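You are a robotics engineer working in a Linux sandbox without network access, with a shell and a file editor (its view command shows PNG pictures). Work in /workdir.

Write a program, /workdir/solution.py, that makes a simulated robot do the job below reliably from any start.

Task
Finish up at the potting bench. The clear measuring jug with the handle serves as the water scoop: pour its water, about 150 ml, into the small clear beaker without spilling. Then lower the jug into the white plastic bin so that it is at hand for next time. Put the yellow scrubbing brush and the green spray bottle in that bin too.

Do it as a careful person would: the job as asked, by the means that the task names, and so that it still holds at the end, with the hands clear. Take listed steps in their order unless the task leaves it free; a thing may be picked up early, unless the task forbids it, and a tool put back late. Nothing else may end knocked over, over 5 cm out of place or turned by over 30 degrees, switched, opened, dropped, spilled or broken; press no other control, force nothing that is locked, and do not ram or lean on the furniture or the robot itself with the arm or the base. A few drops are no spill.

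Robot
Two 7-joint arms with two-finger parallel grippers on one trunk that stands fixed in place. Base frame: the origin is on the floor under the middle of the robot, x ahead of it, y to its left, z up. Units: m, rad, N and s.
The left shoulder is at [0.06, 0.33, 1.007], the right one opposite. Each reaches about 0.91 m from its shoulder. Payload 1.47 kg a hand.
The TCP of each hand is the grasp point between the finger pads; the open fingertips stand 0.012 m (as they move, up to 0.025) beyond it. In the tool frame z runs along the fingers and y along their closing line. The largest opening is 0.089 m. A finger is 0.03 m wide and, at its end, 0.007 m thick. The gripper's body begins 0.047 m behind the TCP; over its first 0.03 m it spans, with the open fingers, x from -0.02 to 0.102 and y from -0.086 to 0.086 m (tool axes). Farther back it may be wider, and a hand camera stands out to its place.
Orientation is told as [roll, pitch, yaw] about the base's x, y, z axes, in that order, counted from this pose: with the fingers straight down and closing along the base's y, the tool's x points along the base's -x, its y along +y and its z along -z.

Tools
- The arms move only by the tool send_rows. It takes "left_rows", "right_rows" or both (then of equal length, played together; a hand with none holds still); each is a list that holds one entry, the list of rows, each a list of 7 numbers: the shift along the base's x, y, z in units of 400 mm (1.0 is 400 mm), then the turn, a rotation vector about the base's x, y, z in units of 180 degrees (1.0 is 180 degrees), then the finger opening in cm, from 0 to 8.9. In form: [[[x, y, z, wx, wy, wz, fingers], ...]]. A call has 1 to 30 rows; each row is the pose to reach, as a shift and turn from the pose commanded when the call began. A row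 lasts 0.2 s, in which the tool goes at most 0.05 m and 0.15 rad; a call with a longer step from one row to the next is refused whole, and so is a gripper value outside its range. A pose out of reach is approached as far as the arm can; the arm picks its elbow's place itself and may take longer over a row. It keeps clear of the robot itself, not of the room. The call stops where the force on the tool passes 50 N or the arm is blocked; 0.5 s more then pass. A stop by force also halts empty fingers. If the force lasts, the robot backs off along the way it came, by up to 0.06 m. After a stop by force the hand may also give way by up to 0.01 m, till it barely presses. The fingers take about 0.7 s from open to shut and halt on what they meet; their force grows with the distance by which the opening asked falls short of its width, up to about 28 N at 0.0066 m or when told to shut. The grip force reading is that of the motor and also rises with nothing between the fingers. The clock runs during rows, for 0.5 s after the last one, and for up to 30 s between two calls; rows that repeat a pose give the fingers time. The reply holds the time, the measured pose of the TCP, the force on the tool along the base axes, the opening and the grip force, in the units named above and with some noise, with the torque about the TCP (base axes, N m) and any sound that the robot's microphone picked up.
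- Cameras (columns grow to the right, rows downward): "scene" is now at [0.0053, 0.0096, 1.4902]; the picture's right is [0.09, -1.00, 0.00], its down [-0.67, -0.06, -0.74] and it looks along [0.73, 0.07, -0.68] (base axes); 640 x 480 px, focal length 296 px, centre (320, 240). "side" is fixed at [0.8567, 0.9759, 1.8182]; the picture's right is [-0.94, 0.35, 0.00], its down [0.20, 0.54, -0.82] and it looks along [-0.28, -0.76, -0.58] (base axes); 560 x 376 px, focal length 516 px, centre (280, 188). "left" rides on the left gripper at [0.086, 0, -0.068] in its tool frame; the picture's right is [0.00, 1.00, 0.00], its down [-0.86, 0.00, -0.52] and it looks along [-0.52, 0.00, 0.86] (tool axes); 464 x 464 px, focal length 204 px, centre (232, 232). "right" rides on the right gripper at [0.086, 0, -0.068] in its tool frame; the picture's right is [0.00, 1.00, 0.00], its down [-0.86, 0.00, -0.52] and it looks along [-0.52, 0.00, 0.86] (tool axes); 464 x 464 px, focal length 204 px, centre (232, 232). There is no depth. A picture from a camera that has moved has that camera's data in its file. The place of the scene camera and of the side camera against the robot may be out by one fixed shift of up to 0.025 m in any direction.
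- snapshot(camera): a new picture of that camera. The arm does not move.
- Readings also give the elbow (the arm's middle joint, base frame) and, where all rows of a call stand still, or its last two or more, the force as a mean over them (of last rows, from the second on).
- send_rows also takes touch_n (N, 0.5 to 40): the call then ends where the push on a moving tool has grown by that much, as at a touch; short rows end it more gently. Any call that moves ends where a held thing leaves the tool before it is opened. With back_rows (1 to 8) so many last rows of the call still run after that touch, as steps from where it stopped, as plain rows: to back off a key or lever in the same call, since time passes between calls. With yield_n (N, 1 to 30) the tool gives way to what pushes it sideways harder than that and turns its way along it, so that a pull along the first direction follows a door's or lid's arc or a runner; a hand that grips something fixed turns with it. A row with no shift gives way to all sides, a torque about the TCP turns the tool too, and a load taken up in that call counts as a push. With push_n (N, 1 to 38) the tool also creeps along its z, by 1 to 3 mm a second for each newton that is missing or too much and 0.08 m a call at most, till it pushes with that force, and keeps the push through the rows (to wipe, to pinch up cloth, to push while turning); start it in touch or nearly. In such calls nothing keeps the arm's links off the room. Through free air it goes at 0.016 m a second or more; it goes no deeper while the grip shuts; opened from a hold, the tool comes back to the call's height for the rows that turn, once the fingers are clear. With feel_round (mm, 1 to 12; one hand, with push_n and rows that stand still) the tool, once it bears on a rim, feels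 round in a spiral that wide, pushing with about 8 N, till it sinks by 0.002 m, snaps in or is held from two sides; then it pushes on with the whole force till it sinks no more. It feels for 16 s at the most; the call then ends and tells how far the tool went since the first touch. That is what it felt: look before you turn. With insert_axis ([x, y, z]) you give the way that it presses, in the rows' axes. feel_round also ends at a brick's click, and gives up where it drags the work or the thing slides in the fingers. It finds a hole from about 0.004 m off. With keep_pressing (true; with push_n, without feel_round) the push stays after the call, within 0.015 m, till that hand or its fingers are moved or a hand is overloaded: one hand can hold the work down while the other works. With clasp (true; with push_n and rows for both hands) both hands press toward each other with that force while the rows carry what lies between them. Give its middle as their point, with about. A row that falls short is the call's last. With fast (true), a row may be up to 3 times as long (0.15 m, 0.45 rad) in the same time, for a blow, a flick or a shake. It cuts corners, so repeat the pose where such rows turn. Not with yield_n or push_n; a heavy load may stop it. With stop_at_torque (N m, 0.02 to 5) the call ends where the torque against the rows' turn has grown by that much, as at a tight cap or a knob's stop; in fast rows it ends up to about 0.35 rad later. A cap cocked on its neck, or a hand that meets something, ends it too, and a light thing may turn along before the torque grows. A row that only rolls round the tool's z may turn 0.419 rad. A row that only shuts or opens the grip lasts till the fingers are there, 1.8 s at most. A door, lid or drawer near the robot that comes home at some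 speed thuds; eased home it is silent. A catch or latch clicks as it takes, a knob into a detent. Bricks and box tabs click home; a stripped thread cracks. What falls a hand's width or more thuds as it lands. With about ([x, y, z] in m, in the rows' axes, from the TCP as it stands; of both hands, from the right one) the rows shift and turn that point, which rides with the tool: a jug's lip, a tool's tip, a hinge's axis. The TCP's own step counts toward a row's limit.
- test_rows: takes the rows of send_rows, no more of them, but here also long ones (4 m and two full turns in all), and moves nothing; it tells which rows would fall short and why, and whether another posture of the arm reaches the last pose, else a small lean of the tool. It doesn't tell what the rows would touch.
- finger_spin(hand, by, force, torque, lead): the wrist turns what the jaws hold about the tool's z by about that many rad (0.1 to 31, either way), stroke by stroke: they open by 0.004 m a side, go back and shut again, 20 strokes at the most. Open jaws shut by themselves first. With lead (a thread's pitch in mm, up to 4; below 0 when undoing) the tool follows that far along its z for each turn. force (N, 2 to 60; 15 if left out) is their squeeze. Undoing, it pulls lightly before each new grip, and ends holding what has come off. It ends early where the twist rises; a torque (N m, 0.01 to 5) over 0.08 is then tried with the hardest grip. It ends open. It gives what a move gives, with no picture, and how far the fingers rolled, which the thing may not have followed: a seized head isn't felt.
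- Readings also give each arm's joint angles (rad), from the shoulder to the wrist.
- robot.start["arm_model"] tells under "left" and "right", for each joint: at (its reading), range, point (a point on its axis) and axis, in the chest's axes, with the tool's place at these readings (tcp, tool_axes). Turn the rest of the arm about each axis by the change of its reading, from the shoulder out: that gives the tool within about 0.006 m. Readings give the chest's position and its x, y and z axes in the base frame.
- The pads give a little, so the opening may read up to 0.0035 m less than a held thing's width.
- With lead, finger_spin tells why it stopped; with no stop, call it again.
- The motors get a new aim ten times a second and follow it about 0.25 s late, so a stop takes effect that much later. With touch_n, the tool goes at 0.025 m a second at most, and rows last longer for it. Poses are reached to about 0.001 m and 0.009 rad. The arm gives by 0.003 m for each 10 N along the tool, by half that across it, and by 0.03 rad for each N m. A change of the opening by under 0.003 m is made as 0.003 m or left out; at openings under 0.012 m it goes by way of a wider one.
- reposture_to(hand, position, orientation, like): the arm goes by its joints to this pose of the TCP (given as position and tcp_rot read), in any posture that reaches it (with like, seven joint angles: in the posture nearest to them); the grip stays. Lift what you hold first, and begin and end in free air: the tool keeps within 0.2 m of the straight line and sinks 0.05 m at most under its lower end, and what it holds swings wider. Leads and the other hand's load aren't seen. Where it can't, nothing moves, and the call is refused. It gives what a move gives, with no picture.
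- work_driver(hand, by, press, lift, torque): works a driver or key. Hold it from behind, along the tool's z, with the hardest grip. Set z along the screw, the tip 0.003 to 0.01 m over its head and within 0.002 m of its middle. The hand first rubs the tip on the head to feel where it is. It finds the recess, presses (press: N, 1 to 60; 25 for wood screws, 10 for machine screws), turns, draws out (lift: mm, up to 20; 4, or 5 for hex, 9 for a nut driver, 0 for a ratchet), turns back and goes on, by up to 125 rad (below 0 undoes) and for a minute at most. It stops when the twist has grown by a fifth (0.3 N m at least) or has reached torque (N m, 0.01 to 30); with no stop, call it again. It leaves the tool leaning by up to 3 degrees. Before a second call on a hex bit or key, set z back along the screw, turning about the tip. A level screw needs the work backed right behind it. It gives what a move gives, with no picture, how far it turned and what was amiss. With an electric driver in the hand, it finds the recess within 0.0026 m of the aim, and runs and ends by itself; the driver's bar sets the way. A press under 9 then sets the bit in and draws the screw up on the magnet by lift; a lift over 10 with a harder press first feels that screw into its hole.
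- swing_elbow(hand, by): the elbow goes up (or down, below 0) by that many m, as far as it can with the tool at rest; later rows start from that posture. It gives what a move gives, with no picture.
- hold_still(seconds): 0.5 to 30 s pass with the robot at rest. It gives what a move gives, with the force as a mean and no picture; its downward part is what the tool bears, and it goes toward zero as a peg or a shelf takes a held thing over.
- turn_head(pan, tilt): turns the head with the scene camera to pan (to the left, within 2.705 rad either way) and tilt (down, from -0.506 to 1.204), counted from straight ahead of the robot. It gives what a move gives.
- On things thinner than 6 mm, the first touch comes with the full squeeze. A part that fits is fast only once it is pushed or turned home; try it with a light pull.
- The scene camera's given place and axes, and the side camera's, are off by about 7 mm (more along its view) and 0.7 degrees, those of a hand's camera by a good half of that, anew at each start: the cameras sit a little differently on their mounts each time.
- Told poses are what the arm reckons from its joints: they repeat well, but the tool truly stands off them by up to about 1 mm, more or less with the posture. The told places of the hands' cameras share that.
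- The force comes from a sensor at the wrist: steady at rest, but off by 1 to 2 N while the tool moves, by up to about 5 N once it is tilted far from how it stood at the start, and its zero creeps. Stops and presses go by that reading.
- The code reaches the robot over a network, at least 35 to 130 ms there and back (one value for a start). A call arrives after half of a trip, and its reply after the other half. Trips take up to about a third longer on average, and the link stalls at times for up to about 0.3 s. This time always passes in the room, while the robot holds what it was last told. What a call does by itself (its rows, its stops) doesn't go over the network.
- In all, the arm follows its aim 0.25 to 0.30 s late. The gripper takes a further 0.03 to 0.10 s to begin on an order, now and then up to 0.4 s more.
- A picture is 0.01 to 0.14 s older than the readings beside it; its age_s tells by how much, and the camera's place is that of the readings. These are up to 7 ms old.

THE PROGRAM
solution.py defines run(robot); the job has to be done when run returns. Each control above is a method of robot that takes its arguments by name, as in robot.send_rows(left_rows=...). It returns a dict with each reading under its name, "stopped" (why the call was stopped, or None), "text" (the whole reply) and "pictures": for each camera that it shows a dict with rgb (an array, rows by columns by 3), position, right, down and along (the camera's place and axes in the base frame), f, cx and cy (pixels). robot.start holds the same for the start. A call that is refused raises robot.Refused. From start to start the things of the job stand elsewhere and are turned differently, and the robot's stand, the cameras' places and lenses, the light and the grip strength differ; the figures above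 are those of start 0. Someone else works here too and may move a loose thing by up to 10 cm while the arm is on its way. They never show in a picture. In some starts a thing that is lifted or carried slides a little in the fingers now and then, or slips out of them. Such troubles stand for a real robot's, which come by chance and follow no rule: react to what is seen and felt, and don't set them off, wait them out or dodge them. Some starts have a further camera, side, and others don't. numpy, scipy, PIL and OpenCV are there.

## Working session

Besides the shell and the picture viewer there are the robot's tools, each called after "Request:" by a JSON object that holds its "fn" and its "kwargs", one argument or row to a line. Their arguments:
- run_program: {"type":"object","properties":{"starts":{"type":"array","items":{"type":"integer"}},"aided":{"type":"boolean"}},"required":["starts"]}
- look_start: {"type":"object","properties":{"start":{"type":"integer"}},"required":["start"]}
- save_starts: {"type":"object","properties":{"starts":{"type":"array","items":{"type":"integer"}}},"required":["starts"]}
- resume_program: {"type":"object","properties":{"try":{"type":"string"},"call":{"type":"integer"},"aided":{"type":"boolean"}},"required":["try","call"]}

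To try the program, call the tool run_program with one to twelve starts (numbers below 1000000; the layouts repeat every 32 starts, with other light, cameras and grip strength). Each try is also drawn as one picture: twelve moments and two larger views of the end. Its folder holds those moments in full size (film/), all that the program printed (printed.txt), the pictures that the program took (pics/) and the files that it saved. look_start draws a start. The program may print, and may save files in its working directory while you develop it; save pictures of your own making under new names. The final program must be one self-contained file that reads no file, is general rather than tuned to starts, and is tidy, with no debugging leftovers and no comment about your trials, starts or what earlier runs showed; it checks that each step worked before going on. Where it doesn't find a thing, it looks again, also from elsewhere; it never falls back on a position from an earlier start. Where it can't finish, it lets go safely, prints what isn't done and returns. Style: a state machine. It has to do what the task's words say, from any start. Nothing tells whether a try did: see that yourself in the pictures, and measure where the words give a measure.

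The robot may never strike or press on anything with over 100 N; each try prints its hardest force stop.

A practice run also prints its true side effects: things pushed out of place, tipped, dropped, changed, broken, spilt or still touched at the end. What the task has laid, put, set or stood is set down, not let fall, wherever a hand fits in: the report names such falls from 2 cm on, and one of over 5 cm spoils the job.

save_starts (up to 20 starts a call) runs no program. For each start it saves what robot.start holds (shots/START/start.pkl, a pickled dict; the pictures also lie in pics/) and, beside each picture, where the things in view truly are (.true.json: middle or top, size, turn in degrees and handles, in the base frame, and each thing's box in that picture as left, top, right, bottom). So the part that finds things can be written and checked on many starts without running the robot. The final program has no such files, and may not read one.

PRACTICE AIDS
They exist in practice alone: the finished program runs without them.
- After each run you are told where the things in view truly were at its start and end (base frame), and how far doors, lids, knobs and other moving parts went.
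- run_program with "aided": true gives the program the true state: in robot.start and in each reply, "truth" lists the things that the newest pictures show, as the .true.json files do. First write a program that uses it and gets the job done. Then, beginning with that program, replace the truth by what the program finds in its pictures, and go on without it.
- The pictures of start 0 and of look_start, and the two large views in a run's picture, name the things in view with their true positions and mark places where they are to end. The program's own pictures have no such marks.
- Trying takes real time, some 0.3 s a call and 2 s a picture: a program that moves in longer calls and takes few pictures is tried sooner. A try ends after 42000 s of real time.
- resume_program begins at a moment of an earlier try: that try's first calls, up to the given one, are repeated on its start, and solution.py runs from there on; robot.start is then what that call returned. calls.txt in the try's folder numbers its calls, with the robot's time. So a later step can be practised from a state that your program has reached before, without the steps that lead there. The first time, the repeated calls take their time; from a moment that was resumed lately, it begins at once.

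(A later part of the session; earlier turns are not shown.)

```bash
cd /workdir/src && wc -l *.py && cat a_geometry.py b_arm.py
```

```text
  318 a_geometry.py
  108 b_arm.py
  383 c_plan.py
  479 d_eyes.py
   36 d_eyes_aided.py
  100 e_body.py
  465 f_job.py
   25 z_record.py
 1914 total
"""Potting bench: pour the jug's water into the beaker, then put jug, brush and spray bottle in the bin.

The things are found by fitting their known shapes to the camera pictures. Every move is first played
through on a model of the arm, to keep it within reach and clear of the room. A state machine (Job)
runs the steps, checks each one, and goes back to looking whenever a check fails.
"""
import itertools
from contextlib import suppress
from dataclasses import dataclass, field, replace
from functools import cache

import cv2
import numpy as np
from scipy import ndimage
from scipy.spatial.transform import Rotation

BENCH = 0.90          # height of the bench top
BENCH_DEPTH = 0.60
BIN_FLOOR = 0.004     # thickness of the bin's floor
HANDS = ("left", "right")
rad = np.radians


# ---------------------------------------------------------------- poses (4 x 4, in batches)

def shift(x=0.0, y=0.0, z=0.0):
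    xyz = np.stack(np.broadcast_arrays(x, y, z), -1)
    out = np.tile(np.eye(4), xyz.shape[:-1] + (1, 1))
    out[..., :3, 3] = xyz
    return out


def turn(vector):
    vector = np.asarray(vector, float)
    out = np.tile(np.eye(4), vector.shape[:-1] + (1, 1))
    out[..., :3, :3] = Rotation.from_rotvec(vector.reshape(-1, 3)).as_matrix().reshape(vector.shape + (3,))
    return out


def turn_x(angle):
    return turn(np.multiply.outer(angle, (1, 0, 0)))


def turn_y(angle):
    return turn(np.multiply.outer(angle, (0, 1, 0)))


def turn_z(angle):
    return turn(np.multiply.outer(angle, (0, 0, 1)))


def place(x, y, z, yaw=0.0):
    return shift(x, y, z) @ turn_z(yaw)


def invert(pose):
    return np.linalg.inv(pose)


def carry_points(pose, points):
    return points @ np.swapaxes(pose[..., :3, :3], -1, -2) + pose[..., None, :3, 3]


def difference(start, end):
    """The shift and the rotation vector, in base axes, that lead from one pose to another."""
    spin = end[..., :3, :3] @ np.swapaxes(start[..., :3, :3], -1, -2)
    vector = Rotation.from_matrix(spin.reshape(-1, 3, 3)).as_rotvec().reshape(spin.shape[:-1])
    return end[..., :3, 3] - start[..., :3, 3], vector


def advance(start, move, spin):
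    out = turn(spin) @ start
    out[..., :3, 3] = start[..., :3, 3] + move
    return out


def has_moved(before, now, distance, angle):
    move, spin = difference(before, now)
    return length(move) > distance or length(spin) > angle


def yaw_of(pose):
    return np.arctan2(pose[..., 1, 0], pose[..., 0, 0])


def tilt_of(pose):
    return np.arccos(np.clip(pose[..., 2, 2], -1, 1))


def has_fallen(pose):
    return tilt_of(pose) > rad(40)


def wrap(angle):
    return (angle + np.pi) % (2 * np.pi) - np.pi


def length(vector):
    return np.linalg.norm(vector, axis=-1)


def combinations(*values):
    return np.array(list(itertools.product(*values)), float).T


FINGERS_DOWN = turn_y(np.pi)


# ---------------------------------------------------------------- the things' shapes

def ring(z, a, b=None, count=16, x=0.0):
    angle = np.linspace(0, 2 * np.pi, count, endpoint=False)
    return np.c_[x + a * np.cos(angle), (b or a) * np.sin(angle), np.full(count, z)]


def prism(outline, half_width):
    """An outline in the xz plane, drawn out along y."""
    return np.array([(x, side * half_width, z) for x, z in outline for side in (-1, 1)])


def rod(start, end, radius):
    ball = np.vstack([ring(radius * np.sin(a), radius * np.cos(a), count=8) for a in rad([-65, -25, 0, 25, 65])])
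    return np.vstack([ball + start, ball + end])


def line(corners, step):
    """Evenly spaced points along a chain of corners."""
    corners = np.asarray(corners, float)
    run = np.r_[0, np.cumsum(length(np.diff(corners, axis=0)))]
    at = np.linspace(0, run[-1], int(run[-1] / step) + 2)
    return np.stack([np.interp(at, run, column) for column in corners.T], -1)


def thin_out(points, count):
    chosen = [int(np.argmax(length(points - points.mean(0))))]
    distance = length(points - points[chosen[0]])
    while len(chosen) < count:
        chosen.append(int(np.argmax(distance)))
        distance = np.minimum(distance, length(points - points[chosen[-1]]))
    return points[chosen]


def hull_points(parts, count):
    """Points spread over a body that is made of convex parts."""
    between = [(part[:, None] * share + part[None] * (1 - share)).reshape(-1, 3)
               for part in parts for share in (0.25, 0.5)]
    return thin_out(np.vstack(between), count)


@dataclass
class Shape:
    """A kind of thing. Its frame stands in the middle of its foot, z up."""
    label: str
    height: float
    solids: list                                  # for clearance: (middle, half sizes, corner radius)
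    points: np.ndarray = None                     # for clearance when it is carried
    parts: list = field(default_factory=list)     # what it looks like: (colour, corners of a convex part)
    falls: list = field(default_factory=list)     # the attitudes in which it may lie after a fall

    @property
    def middle(self):
        return np.array([[0, 0, self.height / 2]])

    def lowest(self, poses):
        return (poses[..., 2, :3] @ self.points.T).min(-1) + poses[..., 2, 3]

    def lying(self):
        """Its poses after a fall, with its middle over the origin."""
        poses = [attitude @ shift(z=-self.height / 2) for attitude in self.falls]
        return [shift(z=-self.lowest(pose)) @ pose for pose in poses]


JUG_HEIGHT, JUG_RIM, JUG_FOOT = 0.145, 0.0593, 0.0495
JUG_LIP = np.array([-0.0715, 0.0, 0.143])
BEAKER_HEIGHT, BEAKER_RIM = 0.095, 0.0345
BIN_HALF, BIN_HEIGHT = np.array([0.15, 0.18]), 0.10


def jug_rim():
    """The rim, from the lip round to the lip. The handle is at +x."""
    angle = rad(np.linspace(138, 0, 24))
    spout = [JUG_LIP, (-0.0703, 0.005, 0.143), (-0.0660, 0.0125, 0.1435), (-0.056, 0.0255, 0.1445)]
    half = np.vstack([spout, np.c_[JUG_RIM * np.cos(angle), JUG_RIM * np.sin(angle), np.full(24, JUG_HEIGHT)]])
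    return np.vstack([half, half[-2::-1] * (1, -1, 1)])


JUG_HANDLE = np.array([(0.059, 0, 0.131), (0.082, 0, 0.131), (0.092, 0, 0.126), (0.096, 0, 0.115), (0.093, 0, 0.026)])


def jug_shape():
    wall = [ring(z, JUG_FOOT + (JUG_RIM - JUG_FOOT) * z / JUG_HEIGHT) for z in (0, 0.035, 0.07, 0.105)]
    points = np.vstack(wall + [line(jug_rim(), 0.02), line(JUG_HANDLE + (0.005, 0, 0), 0.02)])
    solids = [((0, 0, 0.0725), (0.06, 0.06, 0.0725), 0.06), ((0.015, 0, 0.08), (0.087, 0.012, 0.065), 0.005)]
    falls = [turn_x(side * rad(86)) @ turn_z(-side * rad(26)) for side in (-1, 1)]
    return Shape("jug", JUG_HEIGHT, solids, points, [], falls)


def brush_shape():
    half = [(-0.0815, 0.012), (-0.074, 0.023), (0.038, 0.0315), (0.058, 0.024), (0.0815, 0.004)]
    block = np.array([(x, side * y, z) for x, y in half for side in (-1, 1) for z in (0.022, 0.036)])
    bar = [(-0.066, 0, 0.040), (-0.062, 0, 0.060), (-0.048, 0, 0.072), (0.030, 0, 0.072), (0.046, 0, 0.060),
           (0.054, 0, 0.040)]
    parts = [block] + [rod(a, b, 0.012) for a, b in zip(bar, bar[1:])]
    points = hull_points([np.vstack([block, block * (0.97, 0.95, 0)])] + parts[1:], 70)
    solids = [((0, 0, 0.018), (0.082, 0.032, 0.018), 0.015), ((-0.008, 0, 0.06), (0.072, 0.012, 0.024), 0.01)]
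    return Shape("brush", 0.084, solids, points, [("yellow", part) for part in parts], turn_x(rad([-110, 110])))


def bottle_shape():
    """The nozzle and the trigger are at -x."""
    body = np.vstack([ring(0, 0.038, 0.023), ring(0.008, 0.041, 0.026), ring(0.06, 0.041, 0.026)])
    shoulder = np.vstack([ring(0.07, 0.041, 0.026), ring(0.085, 0.037, 0.024), ring(0.13, 0.0135)])
    neck = np.vstack([ring(0.13, 0.0135), ring(0.152, 0.0135)])
    collar = np.vstack([ring(0.152, 0.0165), ring(0.172, 0.0165), ring(0.186, 0.013)])
    trigger = prism([(-0.034, 0.194), (-0.042, 0.194), (-0.047, 0.168), (-0.045, 0.149), (-0.04, 0.149)], 0.0045)
    nozzle = prism([(-0.057, 0.204), (-0.057, 0.221), (-0.044, 0.221), (-0.044, 0.204)], 0.0085)
    head = prism([(-0.043, 0.224), (0.022, 0.222), (0.033, 0.214), (0.036, 0.187), (-0.015, 0.19),
                  (-0.043, 0.198)], 0.012)
    tail = prism([(0.033, 0.214), (0.041, 0.179), (0.036, 0.177), (0.02, 0.187)], 0.012)
    parts = [("printed", body), ("green", shoulder), ("green", neck), ("orange", collar), ("orange", trigger),
             ("orange", nozzle), ("white", head), ("white", tail)]
    solids = [((0, 0, 0.05), (0.042, 0.027, 0.05), 0.022), ((0, 0, 0.125), (0.028, 0.02, 0.025), 0.018),
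              ((-0.0075, 0, 0.187), (0.05, 0.016, 0.038), 0.005)]
    points = hull_points([part for _, part in parts], 70)
    return Shape("spray bottle", 0.225, solids, points, parts, turn_x(rad([-95, 95])))


def bin_shape():
    (a, b), h = BIN_HALF, BIN_HEIGHT / 2
    walls = [((side * (a - 0.003), 0, h), (0.003, b, h), 0.0) for side in (-1, 1)]
    walls += [((0, side * (b - 0.003), h), (a, 0.003, h), 0.0) for side in (-1, 1)]
    edges = [line([(a, b, z), (-a, b, z), (-a, -b, z), (a, -b, z), (a, b, z)], 0.04) for z in (0, BIN_HEIGHT)]
    return Shape("bin", BIN_HEIGHT, walls, np.vstack(edges), [("white", np.vstack(edges))])


def beaker_shape():
    points = np.vstack([ring(0, BEAKER_RIM), ring(BEAKER_HEIGHT, BEAKER_RIM)])
    solids = [((0, 0, BEAKER_HEIGHT / 2), (0.037, 0.037, BEAKER_HEIGHT / 2), 0.037)]
    return Shape("beaker", BEAKER_HEIGHT, solids, points)


SHAPES = {"bin": bin_shape(), "brush": brush_shape(), "bottle": bottle_shape(), "jug": jug_shape(),
          "beaker": beaker_shape()}


def solids_at(name, pose):
    return [(pose @ shift(*middle), np.array(half), radius) for middle, half, radius in SHAPES[name].solids]


def box_solid(low, high):
    low, high = np.array(low, float), np.array(high, float)
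    return shift(*(low + high) / 2), (high - low) / 2, 0.0


def post_solid(middle, radius, half_height):
    return shift(*middle), np.array([radius, radius, half_height]), radius


def clearance(points, radii, solids, horizon=0.06):
    """The least gap between each set of balls (sets, balls, 3) and the solids, up to the horizon."""
    least = np.full(len(points), horizon, np.float32)
    points = points.astype(np.float32)
    middle = (points.max(1) + points.min(1)) / 2
    spread = length(points.max(1) - middle) + np.max(radii)

    def distance(at, pose, half, radius):
        local = np.abs((at - pose[:3, 3].astype(np.float32)) @ pose[:3, :3].astype(np.float32))
        x, y = local[..., 0] - np.float32(half[0] - radius), local[..., 1] - np.float32(half[1] - radius)
        side = np.hypot(np.maximum(x, 0), np.maximum(y, 0)) + np.minimum(np.maximum(x, y), 0) - np.float32(radius)
        top = local[..., 2] - np.float32(half[2])
        return np.hypot(np.maximum(side, 0), np.maximum(top, 0)) + np.minimum(np.maximum(side, top), 0)

    for solid in solids:
        near = distance(middle, *solid) - spread < least
        if near.any():
            least[near] = np.minimum(least[near], (distance(points[near], *solid) - radii).min(1))
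    return least


@dataclass
class World:
    """What is known of the room: the bench's edges, the things' poses, and patches of low clutter."""
    front: float
    right_end: float
    things: dict
    clutter: list

    @property
    def wall(self):
        return self.front + BENCH_DEPTH

    def furniture(self):
        return [box_solid((self.front, self.right_end, 0.0), (self.wall, 3.0, BENCH)),
                post_solid((0, 0, 1.1), 0.05, 0.5), box_solid((-0.2, -0.5, 0.0), (0.2, 0.5, 0.75))]

    def obstacles(self, without=None):
        solids = [box_solid((self.wall, -3.0, 0.0), (self.wall + 1, 3.0, 3.0))] + self.clutter
        for name, pose in self.things.items():
            if name != without:
                solids += solids_at(name, pose)
        return solids

    def moved(self, name, pose):
        return replace(self, things={**self.things, name: pose})

    def without(self, name):
        return replace(self, things={other: pose for other, pose in self.things.items() if other != name})

    def within_walls(self, name, poses, leeway=0.0):
        """Whether the thing, at these poses, reaches below the bin's rim, and only inside the bin."""
        local = carry_points(invert(self.things["bin"]) @ poses, SHAPES[name].points)
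        low, inside = local[..., 2] < BIN_HEIGHT, (np.abs(local[..., :2]) < BIN_HALF + leeway).all(-1)
        return low.any(-1) & (inside | ~low).all(-1)

    def in_bin(self, name):
        return name in self.things and bool(self.within_walls(name, self.things[name], 0.012))


# ---------------------------------------------------------------- the arm

def hand_balls(opening):
    """Balls (x, y, z, radius in the tool frame) that cover the fingers and the gripper's body."""
    y = opening / 2
    balls = [(x, side * (y + 0.005), z, 0.006) for side in (-1, 1) for x in (-0.01, 0.01)
             for z in (0.018, 0.0, -0.018)]
    for side in (-1, 1):
        balls += [(0, side * (y + 0.014), -0.04, 0.016), (0, side * (y + 0.026), -0.064, 0.017),
                  (0, side * 0.035, -0.09, 0.033)]
    return np.array(balls)


HAND_BALLS = hand_balls(0.056)
WRIST_BALLS = np.array([(0.086, 0, -0.07, 0.025), (0.06, 0, -0.105, 0.018), (-0.043, 0, -0.11, 0.022),
                        (0, 0, -0.125, 0.052), (0, 0, -0.165, 0.05), (0, 0, -0.205, 0.05), (0, 0, -0.25, 0.06)])
FOREARM = np.array([0.0, 0.075, 0.15, 0.225, 0.3])     # balls on the forearm, counted from the wrist
LINK_RADII = np.r_[WRIST_BALLS[:, 3], 0.065, 0.062, 0.058, 0.055, 0.06, 0.085]


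class Arm:
    """The kinematics of one arm. Joint angles come in batches (count, 7)."""

    def __init__(self, start, hand):
        model, chest = start["arm_model"][hand], np.array(start["chest position"])
        self.hand = hand
        self.outward = 1.0 if hand == "left" else -1.0
        self.zero = np.array(model["at"])
        self.points = np.array(model["point"]) + chest
        self.axes = np.array(model["axis"]) / length(np.array(model["axis"]))[:, None]
        self.tool = shift(*(np.array(model["tcp"]) + chest))
        self.tool[:3, :3] = Rotation.from_matrix(np.array(model["tool_axes"]).T).as_matrix()
        self.cross = [np.cross(np.eye(3), axis) for axis in self.axes]
        self.shoulder = self.points[0]
        self.forearm_sign = np.sign((self.points[3] - self.points[4]) @ self.axes[4])
        # The limits keep the elbow from locking straight and the hand from folding onto the arm.
        self.low, self.high = np.array(model["range"]).T
        self.low[[3, 5]] = 0.55, -1.3
        self.high[[3, 5]] = 2.95, 2.75

    def forward(self, joints):
        """The tool's pose, and each joint's point and axis."""
        spin, move = np.tile(np.eye(3), (len(joints), 1, 1)), np.zeros((len(joints), 3))
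        points, axes = np.empty((2, len(joints), 7, 3))
        angles = (joints - self.zero)[:, :, None, None]
        for i, cross in enumerate(self.cross):
            points[:, i], axes[:, i] = spin @ self.points[i] + move, spin @ self.axes[i]
            spin = spin @ (np.eye(3) + np.sin(angles[:, i]) * cross + (1 - np.cos(angles[:, i])) * (cross @ cross))
            move = points[:, i] - spin @ self.points[i]
        tool = shift(*move.T)
        tool[:, :3, :3] = spin
        return tool @ self.tool, points, axes

    def correction(self, joints, target, damping=1e-5):
        """The least change of the joints that takes the tool to the target, as the robot's control picks it."""
        tool, points, axes = self.forward(joints)
        move, spin = difference(tool, target)
        error = np.c_[move, 0.3 * spin]
        rates = np.concatenate([np.cross(axes, tool[:, None, :3, 3] - points), 0.3 * axes], 2)
        normal = np.swapaxes(rates, 1, 2) @ rates + damping * np.eye(6)
        return (rates @ np.linalg.solve(normal, error[..., None]))[..., 0], length(error)

    def postures(self, targets, elbows=(-0.7, 0.0, 0.7), wrists=(-1.3, 0.0, 1.3)):
        """Postures that reach the targets: the index of the target, and the joints."""
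        index, elbow, wrist = combinations(range(len(targets)), elbows, wrists)
        index = index.astype(int)
        targets = targets[index]
        reach = targets[:, :3, 3] - 0.25 * targets[:, :3, 2] - self.shoulder
        joints = np.tile([0.0, -0.1, 0.0, 1.6, 0.0, 1.1, 0.0], (len(index), 1))
        joints[:, 0] = self.axes[0, 2] * (np.arctan2(reach[:, 1], reach[:, 0]) + elbow)
        joints[:, 2] = -self.axes[0, 2] * elbow
        joints[:, 4] = wrist
        for _ in range(30):
            change, error = self.correction(joints, targets, 1e-3)
            joints += change * np.minimum(1, 0.5 / (np.abs(change).max(1, keepdims=True) + 1e-9))
            joints[:, 6] = wrap(joints[:, 6])
            joints[:, :6] = np.clip(joints[:, :6], self.low[:6] + 0.1, self.high[:6] - 0.1)
        good = (error < 0.001) & (self.joint_room(joints) > 0.09)
        _, first = np.unique(np.c_[index, np.round(joints / 0.5)][good], axis=0, return_index=True)
        return index[good][first], joints[good][first]

    def joint_room(self, joints):
        return np.minimum(joints - self.low, self.high - joints).min(-1)

    def balls(self, joints):
        """The tool's pose, and the middles of the balls of the hand and of the links."""
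        tool, points, axes = self.forward(joints)
        forearm = points[:, 4, None] + self.forearm_sign * FOREARM[:, None] * axes[:, 4, None]
        links = np.concatenate([carry_points(tool, WRIST_BALLS[:, :3]), forearm, points[:, 3, None]], 1)
        return tool, carry_points(tool, HAND_BALLS[:, :3]), links

    def solids(self, joints):
        """This arm as an obstacle to the other one."""
        _, hand, links = self.balls(joints[None])
        balls = list(zip(links[0], LINK_RADII)) + [(hand[0].mean(0), 0.08), ((links[0, -1] + self.shoulder) / 2, 0.09)]
        return [post_solid(middle, radius, radius) for middle, radius in balls] + [self.column()]

    def column(self):
        return post_solid(self.shoulder - (0, 0, 0.1), 0.075, 0.18)

    def pose_at(self, x, y, z, heading, lean):
        """A pose of the tool with the camera on top. Positive y and heading lie to the arm's own side."""
        return place(x, self.outward * y, z, self.outward * heading) @ turn_y(-lean) @ turn_x(np.pi)

    def posture_at(self, *where):
        return self.postures(self.pose_at(*where)[None], (0.0,), (0.0,))[1][0]
```

```bash
cd /workdir/src && cat c_plan.py
```

```text
# ---------------------------------------------------------------- ways to grip

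@dataclass
class Grip:
    tool: np.ndarray       # the tool's pose in the thing's frame
    way_out: np.ndarray    # the direction, in the thing's frame, from which the hand comes
    opening: float         # of the fingers, before and after
    width: float           # what they read when shut on it
    play: tuple            # how far it may slide sideways, pivot on the pads, and turn about its own axis
    cost: float

    def backed_off(self, distance):
        return shift(*self.way_out * distance) @ self.tool


def make_grip(tool, opening, width, cost, rise=0.0, play=(0.004, 0.04, 0.01)):
    way_out = (0, 0, rise) - tool[:3, 2]
    return Grip(tool, way_out / length(way_out), opening, width, play, cost)


def jug_grip(around, lean, side, cost):
    """A deep pinch of the wall. It holds far more twist than a pinch of the narrow handle."""
    depth = 0.111 + 0.023 * lean
    at = shift(0.048 + 0.066 * depth, side * 0.0065 * np.sin(lean), depth)
    tool = turn_z(around) @ at @ turn_y(rad(5)) @ turn_z(side * np.pi / 2) @ turn_y(lean) @ FINGERS_DOWN
    return make_grip(tool, 0.044, 0.007, cost, rise=0.7, play=(0.0005, 0.13, 0.1))


def pouring_grips():
    """Beside the handle, leaning toward the spout, so that the hand's camera has the lip in view."""
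    return [jug_grip(-side * rad(around), rad(lean), side, 0.01 * abs(around - 75) + 0.02 * abs(lean - 30))
            for side in (-1, 1) for around in (50, 75, 100) for lean in (25, 35, 45)]


def jug_grips():
    return [jug_grip(rad(way * around), rad(lean), side, 0.01 * abs(lean - 25))
            for way in (-1, 1) for around in (45, 80, 115) for side in (-1, 1) for lean in (5, 25, 45)]


def brush_grips():
    """By its handle, or by the edge of its block if it lies on its side."""
    grips = [make_grip(place(-0.006, 0, 0.070, end) @ turn_y(rad(lean)) @ FINGERS_DOWN, 0.056, 0.0255,
                       0.015 * abs(lean - 10), rise=0.5)
             for end in (0, np.pi) for lean in (-15, 0, 15, 30, 45)]
    for side, end, lean in itertools.product((-1, 1), (0, np.pi), (0, 20, 40)):
        edge = shift(-0.005, side * 0.026, 0.017) @ turn_x(-side * rad(95))
        grips.append(make_grip(edge @ turn_z(end) @ turn_y(rad(lean)) @ FINGERS_DOWN, 0.06, 0.036, 2.0))
    return grips


def bottle_grips():
    """By the collar, where the head catches on the fingers if it slides; by the head; by the body if it lies.

    None of them touches the trigger.
    """
    grips = []
    for side, around in itertools.product((-1, 1), (25, 45, 65, 85)):
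        tool = place(0, 0, 0.152, side * rad(around)) @ turn_y(rad(78)) @ FINGERS_DOWN @ shift(z=-0.01)
        grips.append(make_grip(tool, 0.056 if around < 50 else 0.046, 0.032, 0.015 * around, play=(0.002, 0.03, 0.2)))
    for end, lean in itertools.product((0, np.pi), rad([-15, 0, 20, 40, 55, 70])):
        x, z = -0.014 * np.sin(lean) * bool(end), 0.184 + 0.025 * np.cos(lean) + 0.015 * abs(np.sin(lean))
        grips.append(make_grip(place(x, 0, z, end) @ turn_y(lean) @ FINGERS_DOWN, 0.056, 0.024, 3.5, rise=0.3))
    for side, end, lean in itertools.product((-1, 1), (0, np.pi), (60, 75, 90, 110)):
        tool = place(0, 0, 0.058, side * np.pi / 2) @ turn_y(rad(lean)) @ turn_z(end) @ FINGERS_DOWN
        grips.append(make_grip(tool, 0.089, 0.082, 8.0))
    return grips


# ---------------------------------------------------------------- planning

HOVER, CLOSE_BY = 0.13, 0.06      # how far from its grip the hand stops to look
FARTHEST_BACK = -0.75             # of the shoulder's second joint, in a posture that is reached by the joints
REGRIP_COST, LYING_COST = 8.0, 14.0
LAST_DROP = 0.035                 # how far over its spot a thing is when it starts straight down
# Heights of a carried thing's foot over the bench, each with its cost.
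OVER_BENCH = ((0.045, 0.0), (0.125, 2.5))
OVER_RIM = ((0.122, 2.2), (0.142, 0.7), (0.185, 1.1))
# The lip during the pour: the jug's tilt in degrees, how far short of the beaker's middle, how high over its rim.
POUR_PATH = np.array([(20, 0.05, 0.085), (45, 0.028, 0.042), (62, 0.016, 0.021), (78, 0.016, 0.014),
                      (100, 0.012, 0.013)])
POUR_PATH[:, 0] = rad(POUR_PATH[:, 0])


def pouring_pose(beaker, heading, extra, tilt):
    """The jug's pose at a tilt. Its handle points along the heading; the lip is raised by the extra height."""
    back, up = (np.interp(tilt, POUR_PATH[:, 0], POUR_PATH[:, i]) for i in (1, 2))
    over = place(beaker[0, 3], beaker[1, 3], BENCH + BEAKER_HEIGHT + extra, heading)
    return over @ shift(back, 0, up) @ turn_y(-tilt) @ shift(*-JUG_LIP)


def gap_cost(gap):
    return 5 * np.maximum(1 - gap / 0.03, 0) ** 2


def cell_of(poses):
    """A number that is the same for poses close together."""
    return (np.round(poses[:, :2, 3] / 0.03) @ (1000, 10) + np.round(yaw_of(poses) / rad(60))).astype(int)


class Plans:
    """Alternatives that are played through together: arrays with one entry for each."""

    def __init__(self, **columns):
        self.__dict__.update(columns)

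    def __len__(self):
        return len(self.cost)

    def __getitem__(self, index):
        return Plans(**{name: column[index] for name, column in vars(self).items()})

    def branch(self, **options):
        """Each alternative once with each of the options."""
        count = len(next(iter(options.values())))
        out = self[np.repeat(np.arange(len(self)), count)]
        vars(out).update({name: np.asarray(values)[np.tile(np.arange(count), len(self))]
                          for name, values in options.items()})
        return out

    def best(self, count, kinds=None, guess=0.0):
        """The cheapest ones, but spread over the kinds."""
        cost = self.cost + guess
        order = np.argsort(cost)
        if kinds is not None:
            seen = {}
            rank = [next(seen.setdefault(kind, itertools.count())) for kind in kinds[order].tolist()]
            order = order[np.argsort(cost[order] + 0.7 * np.array(rank), kind="stable")]
        return self[order[:count]]


class Planner:
    """Plays moves through for one arm and one thing, in a world with the other arm at rest."""

    def __init__(self, arm, world, other_arm, name=None):
        self.arm, self.world, self.name = arm, world, name
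        self.around = world.obstacles(without=name) + other_arm + [arm.column()]
        self.room = self.around + world.furniture()
        self.target = solids_at(name, world.things[name]) if name in world.things else []

    def gap(self, joints, grip=None, standing=False):
        """The least gap to the room, of the arm and of the thing held with the grip."""
        tool, hand, links = self.arm.balls(joints)
        gap = np.minimum(clearance(hand, HAND_BALLS[:, 3], self.room),
                         clearance(links, LINK_RADII, self.room + (self.target if standing else [])))
        if grip is not None:
            gap = np.minimum(gap, clearance(carry_points(tool @ invert(grip), SHAPES[self.name].points), 0.0,
                                            self.around))
        return gap

    def stretch(self, tools):
        """How far the arm must stretch at the least for these poses: 0 at ease, 1 at its full length."""
        wrist = tools[..., :3, 3] - 0.247 * tools[..., :3, 2] - self.arm.shoulder
        along = np.sum(wrist * tools[..., :3, 2], -1)
        across = np.sqrt(np.maximum(np.sum(wrist ** 2, -1) - along ** 2, 0))
        return np.maximum(np.hypot(along, across - 0.076) - 0.55, 0) / 0.095

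    def play(self, plans, route, holding=False, standing=False):
        """Follows each route (alternatives, poses, 4, 4) in straight lines; keeps and prices those that work."""
        good = self.stretch(route).max(1) < 1
        plans, route = plans[good], route[good]
        if not len(plans):
            return plans
        joints, grips = plans.joints.copy(), plans.grip if holding else None
        first_gap = self.gap(joints, grips, standing)
        least_gap = np.minimum(0.006, first_gap - 0.002)     # what starts out closer may not get closer still
        least_room = np.minimum(0.07, self.arm.joint_room(joints) - 0.02)
        gap, room, travel = np.full(len(plans), 1.0), np.full(len(plans), 1.0), np.zeros(len(plans))
        route = np.concatenate([self.arm.forward(joints)[0][:, None], route], 1)
        alive = np.ones(len(plans), bool)
        for leg in range(route.shape[1] - 1):
            move, spin = difference(route[:, leg], route[:, leg + 1])
            steps = np.ceil(np.maximum(length(move) / 0.02, length(spin) / 0.12) + 1e-6)
            for step in range(1, int(steps.max()) + 1):
                now = np.flatnonzero(alive & (steps >= step))
                if not len(now):
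                    break
                share = (step / steps[now])[:, None]
                target = advance(route[now, leg], share * move[now], share * spin[now])
                change, _ = self.arm.correction(joints[now], target)
                rest, error = self.arm.correction(joints[now] + change, target)
                joints[now] += change + rest
                travel[now] += length(change)
                gap[now] = np.minimum(gap[now], self.gap(joints[now], grips[now] if holding else None, standing))
                room[now] = np.minimum(room[now], self.arm.joint_room(joints[now]))
                alive[now] = ((error < 0.008) & (np.abs(change).max(1) < 0.45) & (gap[now] > least_gap[now])
                              & (room[now] > least_room[now]))
        plans.joints = joints
        plans.cost = plans.cost + 0.15 * travel + gap_cost(gap) + 4 * np.maximum(1 - room / 0.4, 0) ** 2
        return plans[alive]

    def swing_gap(self, start, end):
        """The least gap on the way from postures to postures by the joints."""
        share = np.linspace(0, 1, 25)[1:, None, None]
        joints = (start + share * (end - start)).reshape(-1, 7)
        _, hand, _ = self.arm.balls(joints)
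        gap = np.minimum(self.gap(joints, standing=True), clearance(hand, HAND_BALLS[:, 3], self.target))
        return gap.reshape(24, -1).min(0)

    def raised(self, joints):
        """The same postures with the shoulder drawn back, which lifts the hand."""
        joints = joints.copy()
        joints[..., 1] = np.clip(FARTHEST_BACK, joints[..., 1] - 0.45, joints[..., 1])
        return joints

    def swings(self, start, ends):
        """For each end posture, the postures to pass on a clear way to it, or None."""
        start = np.tile(start, (len(ends), 1))
        ways = [None] * len(ends)
        for stops in ([], [self.raised(ends)], [self.raised(start), self.raised(ends)]):
            todo = np.flatnonzero([way is None for way in ways])
            if len(todo):
                chain = [posture[todo] for posture in [start, *stops, ends]]
                gap = np.min([self.swing_gap(a, b) for a, b in zip(chain, chain[1:])], 0)
                need = np.minimum(0.04, np.minimum(self.gap(chain[0], standing=True),
                                                   self.gap(chain[-1], standing=True)) - 0.005)
                for k in np.flatnonzero(gap > np.maximum(need, 0.0)):
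                    ways[todo[k]] = [posture[k] for posture in chain[1:]]
        return ways

    def takes(self, grips, start, count=40):
        """Ways to come from the start posture and grip the thing where it stands."""
        pose = self.world.things[self.name]
        tools = np.array([grip.tool for grip in grips])
        index, joints = self.arm.postures(pose @ tools)
        plans = Plans(choice=index, grip=tools[index], joints=joints, gripping=joints.copy(),
                      cost=np.array([grip.cost for grip in grips])[index] + 0.2 * np.abs(joints[:, 2]))
        if len(plans):
            plans = plans[self.gap(joints, standing=True) > 0.006]
        hovers = pose @ np.array([grip.backed_off(HOVER) for grip in grips])
        plans = self.play(plans, hovers[plans.choice, None], standing=True)
        plans = plans[plans.joints[:, 1] > FARTHEST_BACK]
        plans = plans.best(2 * count, plans.choice)
        plans.hover, plans.joints = plans.joints, plans.gripping
        plans = plans[np.array([way is not None for way in self.swings(start, plans.hover)], bool)]
        plans.way_out = np.array([grip.way_out for grip in grips])[plans.choice]
        return plans.best(count, plans.choice)

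    def attitudes(self, start, goal, shares):
        """The thing's tilt on the way, without its yaw and with its lowest point at zero: (count, shares, 4, 4)."""
        first, last = (difference(turn_z(yaw_of(pose)), pose)[1][:, None] @ turn_z(yaw_of(pose))[:, :3, :3]
                       * has_fallen(pose)[:, None, None] for pose in (start, goal))
        tilted = turn(first + shares[:, None] * (last - first))
        return shift(z=-SHAPES[self.name].lowest(tilted)) @ tilted

    def carries(self, plans, heights, shorts, count):
        """Adds the carry to each alternative's goal: up, over while turning either way round, and down.

        The high part may end short of the goal, which saves reach. The most promising are played through.
        """
        if not len(plans):
            return plans
        shares = np.linspace(0, 1, 4)
        plans.start = self.arm.forward(plans.joints)[0] @ invert(plans.grip)
        plans.tilted_grips = self.attitudes(plans.start, plans.goal, shares) @ plans.grip[:, None]
        level, short, long_way = combinations(range(len(heights)), shorts, (0, 1))
        height, height_cost = np.array(heights)[level.astype(int)].T
        plans = plans.branch(height=height, height_cost=height_cost, short=short, long_way=long_way > 0)
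        swing = wrap(yaw_of(plans.goal) - yaw_of(plans.start))
        plans.swing = np.where(plans.long_way, swing - np.copysign(2 * np.pi, swing), swing)
        plans = plans[np.abs(plans.swing) < 4.5]
        first, last = (plans.start @ plans.grip)[:, None, :2, 3], (plans.goal @ plans.grip)[:, None, :2, 3]
        outward = last - self.arm.shoulder[:2]
        last = last - plans.short[:, None, None] * outward / length(outward)[..., None]
        yaws = yaw_of(plans.start)[:, None] + shares * plans.swing[:, None]
        over = place(0, 0, BENCH + plans.height[:, None], yaws) @ plans.tilted_grips
        over[..., :2, 3] = first + shares[:, None] * (last - first)
        down = np.stack([shift(z=plans.last_drop) @ plans.goal, plans.goal], 1) @ plans.grip[:, None]
        plans.route = np.concatenate([over, down], 1)
        over_edge = self.world.front + 0.04 - (plans.route @ invert(plans.grip)[:, None])[..., 0, 3].min(1)
        plans.cost = plans.cost + plans.height_cost + 8 * plans.short + 30 * np.maximum(over_edge, 0)
        stretch = self.stretch(plans.route).max(1)
        guess = (0.4 * np.abs(plans.swing) + 3 * stretch ** 2)[stretch < 1]
        plans = plans[stretch < 1]
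        plans = plans.best(count, plans.kind * 10 + np.round(50 * plans.height), guess)
        return self.play(plans, plans.route, holding=True)

    def hand_fits(self, plans, poses):
        """The alternatives in which hand, wrist and thing are clear and in reach with the thing at these poses."""
        tools = poses @ plans.grip
        balls = np.vstack([HAND_BALLS, WRIST_BALLS])
        good = self.stretch(tools) < 1
        if good.any():
            good[good] = clearance(carry_points(tools[good], balls[:, :3]), balls[:, 3], self.room) > 0.006
        return good

    def thing_gap(self, poses):
        return clearance(carry_points(poses, SHAPES[self.name].points), 0.0, self.around)

    def pours(self, plans, count=8):
        """Adds the carry to the beaker and the pour, which ends where it began."""
        beaker = self.world.things["beaker"]
        heading, extra = combinations(rad(np.arange(0, 360, 15)), (0.0, 0.012))
        free = np.all([self.thing_gap(pouring_pose(beaker, heading, extra, tilt)) > 0.006
                       for tilt in POUR_PATH[:, 0]], 0)
        if not (free.any() and len(plans)):
            return plans[:0]
        plans = plans.branch(heading=heading[free], extra=extra[free], last_drop=np.zeros(free.sum()))
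        plans.cost = plans.cost + 200 * plans.extra
        for tilt in POUR_PATH[::-1, 0]:
            plans.goal = pouring_pose(beaker, plans.heading, plans.extra, tilt)
            plans = plans[self.hand_fits(plans, plans.goal)]
        plans.kind = plans.choice * 100 + np.round(plans.heading / rad(30))
        plans = self.carries(plans, OVER_BENCH, (0.0,), 1200)
        if not len(plans):
            return plans
        plans.at_beaker = plans.joints
        route = [pouring_pose(beaker, plans.heading, plans.extra, tilt) @ plans.grip for tilt in POUR_PATH[:, 0]]
        plans = self.play(plans, np.stack(route, 1), holding=True)
        plans.joints = plans.at_beaker
        return self.priced_to_the_bin(plans.best(count, plans.choice))

    def priced_to_the_bin(self, pours):
        """The pours, best first, with the cost of stowing the jug afterwards: at once, or after a new grip."""
        pours.number = np.arange(len(pours))
        stows, costs = self.stows(pours), pours.cost + REGRIP_COST
        if len(stows):
            np.minimum.at(costs, stows.number, stows.cost)
        pours.cost = costs
        return pours.best(len(pours))

    def sets_down(self, plans, spots, costs, heights, shorts):
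        """Adds the carry to one of the spots (poses of the thing), and the way out of the open hand."""
        if not (len(plans) and len(spots)):
            return plans[:0]
        plans = plans.branch(goal=spots, spot_cost=costs, kind=cell_of(spots),
                             last_drop=np.full(len(spots), LAST_DROP))
        plans.cost = plans.cost + plans.spot_cost
        plans = plans[self.hand_fits(plans, plans.goal)]
        plans = self.carries(plans.best(6000, plans.kind), heights, shorts, 1500)
        if not len(plans):
            return plans
        plans.at_goal = plans.joints
        away = plans.goal @ shift(*(plans.way_out * HOVER).T) @ plans.grip
        plans = self.play(plans, away[:, None])
        return plans.best(200, plans.kind)

    def stows(self, plans):
        """Adds the carry to a free spot in the bin. Only what has fallen over may be laid there."""
        x, y, yaw = combinations(np.linspace(-0.11, 0.11, 15), np.linspace(-0.14, 0.14, 19), np.arange(12) * rad(30))
        spots = self.world.things["bin"] @ place(x, y, BIN_FLOOR, yaw)
        if has_fallen(self.world.things[self.name]):
            spots = np.vstack([spots] + [spots @ attitude for attitude in SHAPES[self.name].lying()])
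        spots = spots[self.world.within_walls(self.name, spots)]
        spots = spots[self.thing_gap(spots) > 0.012] if len(spots) else spots
        return self.sets_down(plans, spots, LYING_COST * has_fallen(spots), OVER_RIM, (0.0, 0.05))

    def shifts(self, plans, handy):
        """Adds the carry to a free spot on the bench, if possible near the handy place."""
        x, y, yaw = combinations(self.world.front + np.arange(0.08, 0.45, 0.04), np.arange(-0.44, 0.5, 0.04),
                                 rad(np.arange(0, 360, 30)))
        spots = place(x, y, BENCH, yaw)
        points = carry_points(spots, SHAPES[self.name].points)
        gap = self.thing_gap(spots)
        on_bench = points[..., 0].min(1) > self.world.front + 0.01
        free = on_bench & (gap > 0.025) & ~self.world.within_walls(self.name, spots)
        costs = 12 * length(spots[:, :2, 3] - handy) + 30 * (0.06 - gap)
        return self.sets_down(plans, spots[free], costs[free], OVER_BENCH, (0.0,))

    def sweep(self, plans):
        """Balls that cover what arm and thing pass through toward the end of each carry."""
        _, hand, links = self.arm.balls(plans.at_goal)
        route = plans.route[:, 1:] @ invert(plans.grip)[:, None]
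        thing = carry_points(route, SHAPES[self.name].points).reshape(len(plans), -1, 3)
        return np.concatenate([thing, hand, links], 1), np.r_[np.zeros(thing.shape[1]), HAND_BALLS[:, 3], LINK_RADII]


def leave_room(name, plans, later):
    """Orders the ways to stow a thing, adding what each costs the (planner, plans) of the things that follow."""
    later = [(planner.name, ways, planner.sweep(ways)) for planner, ways in later if len(ways)]

    def hindrance(placed, spots, sweep):
        gap = np.array([clearance(*sweep, solids_at(placed, spot)) for spot in spots])
        return np.where(gap > 0.012, gap_cost(gap), 12.0)

    costs = [ways.cost + hindrance(name, plans.goal, sweep) for _, ways, sweep in later]
    if len(later) == 2:
        between = hindrance(later[0][0], later[0][1].goal, later[1][2])
        costs = [costs[0] + np.array([(between + row).min(1) for row in costs[1]])]
    if costs:
        plans.cost = plans.cost + costs[0].min(1)
    return plans.best(len(plans))
```

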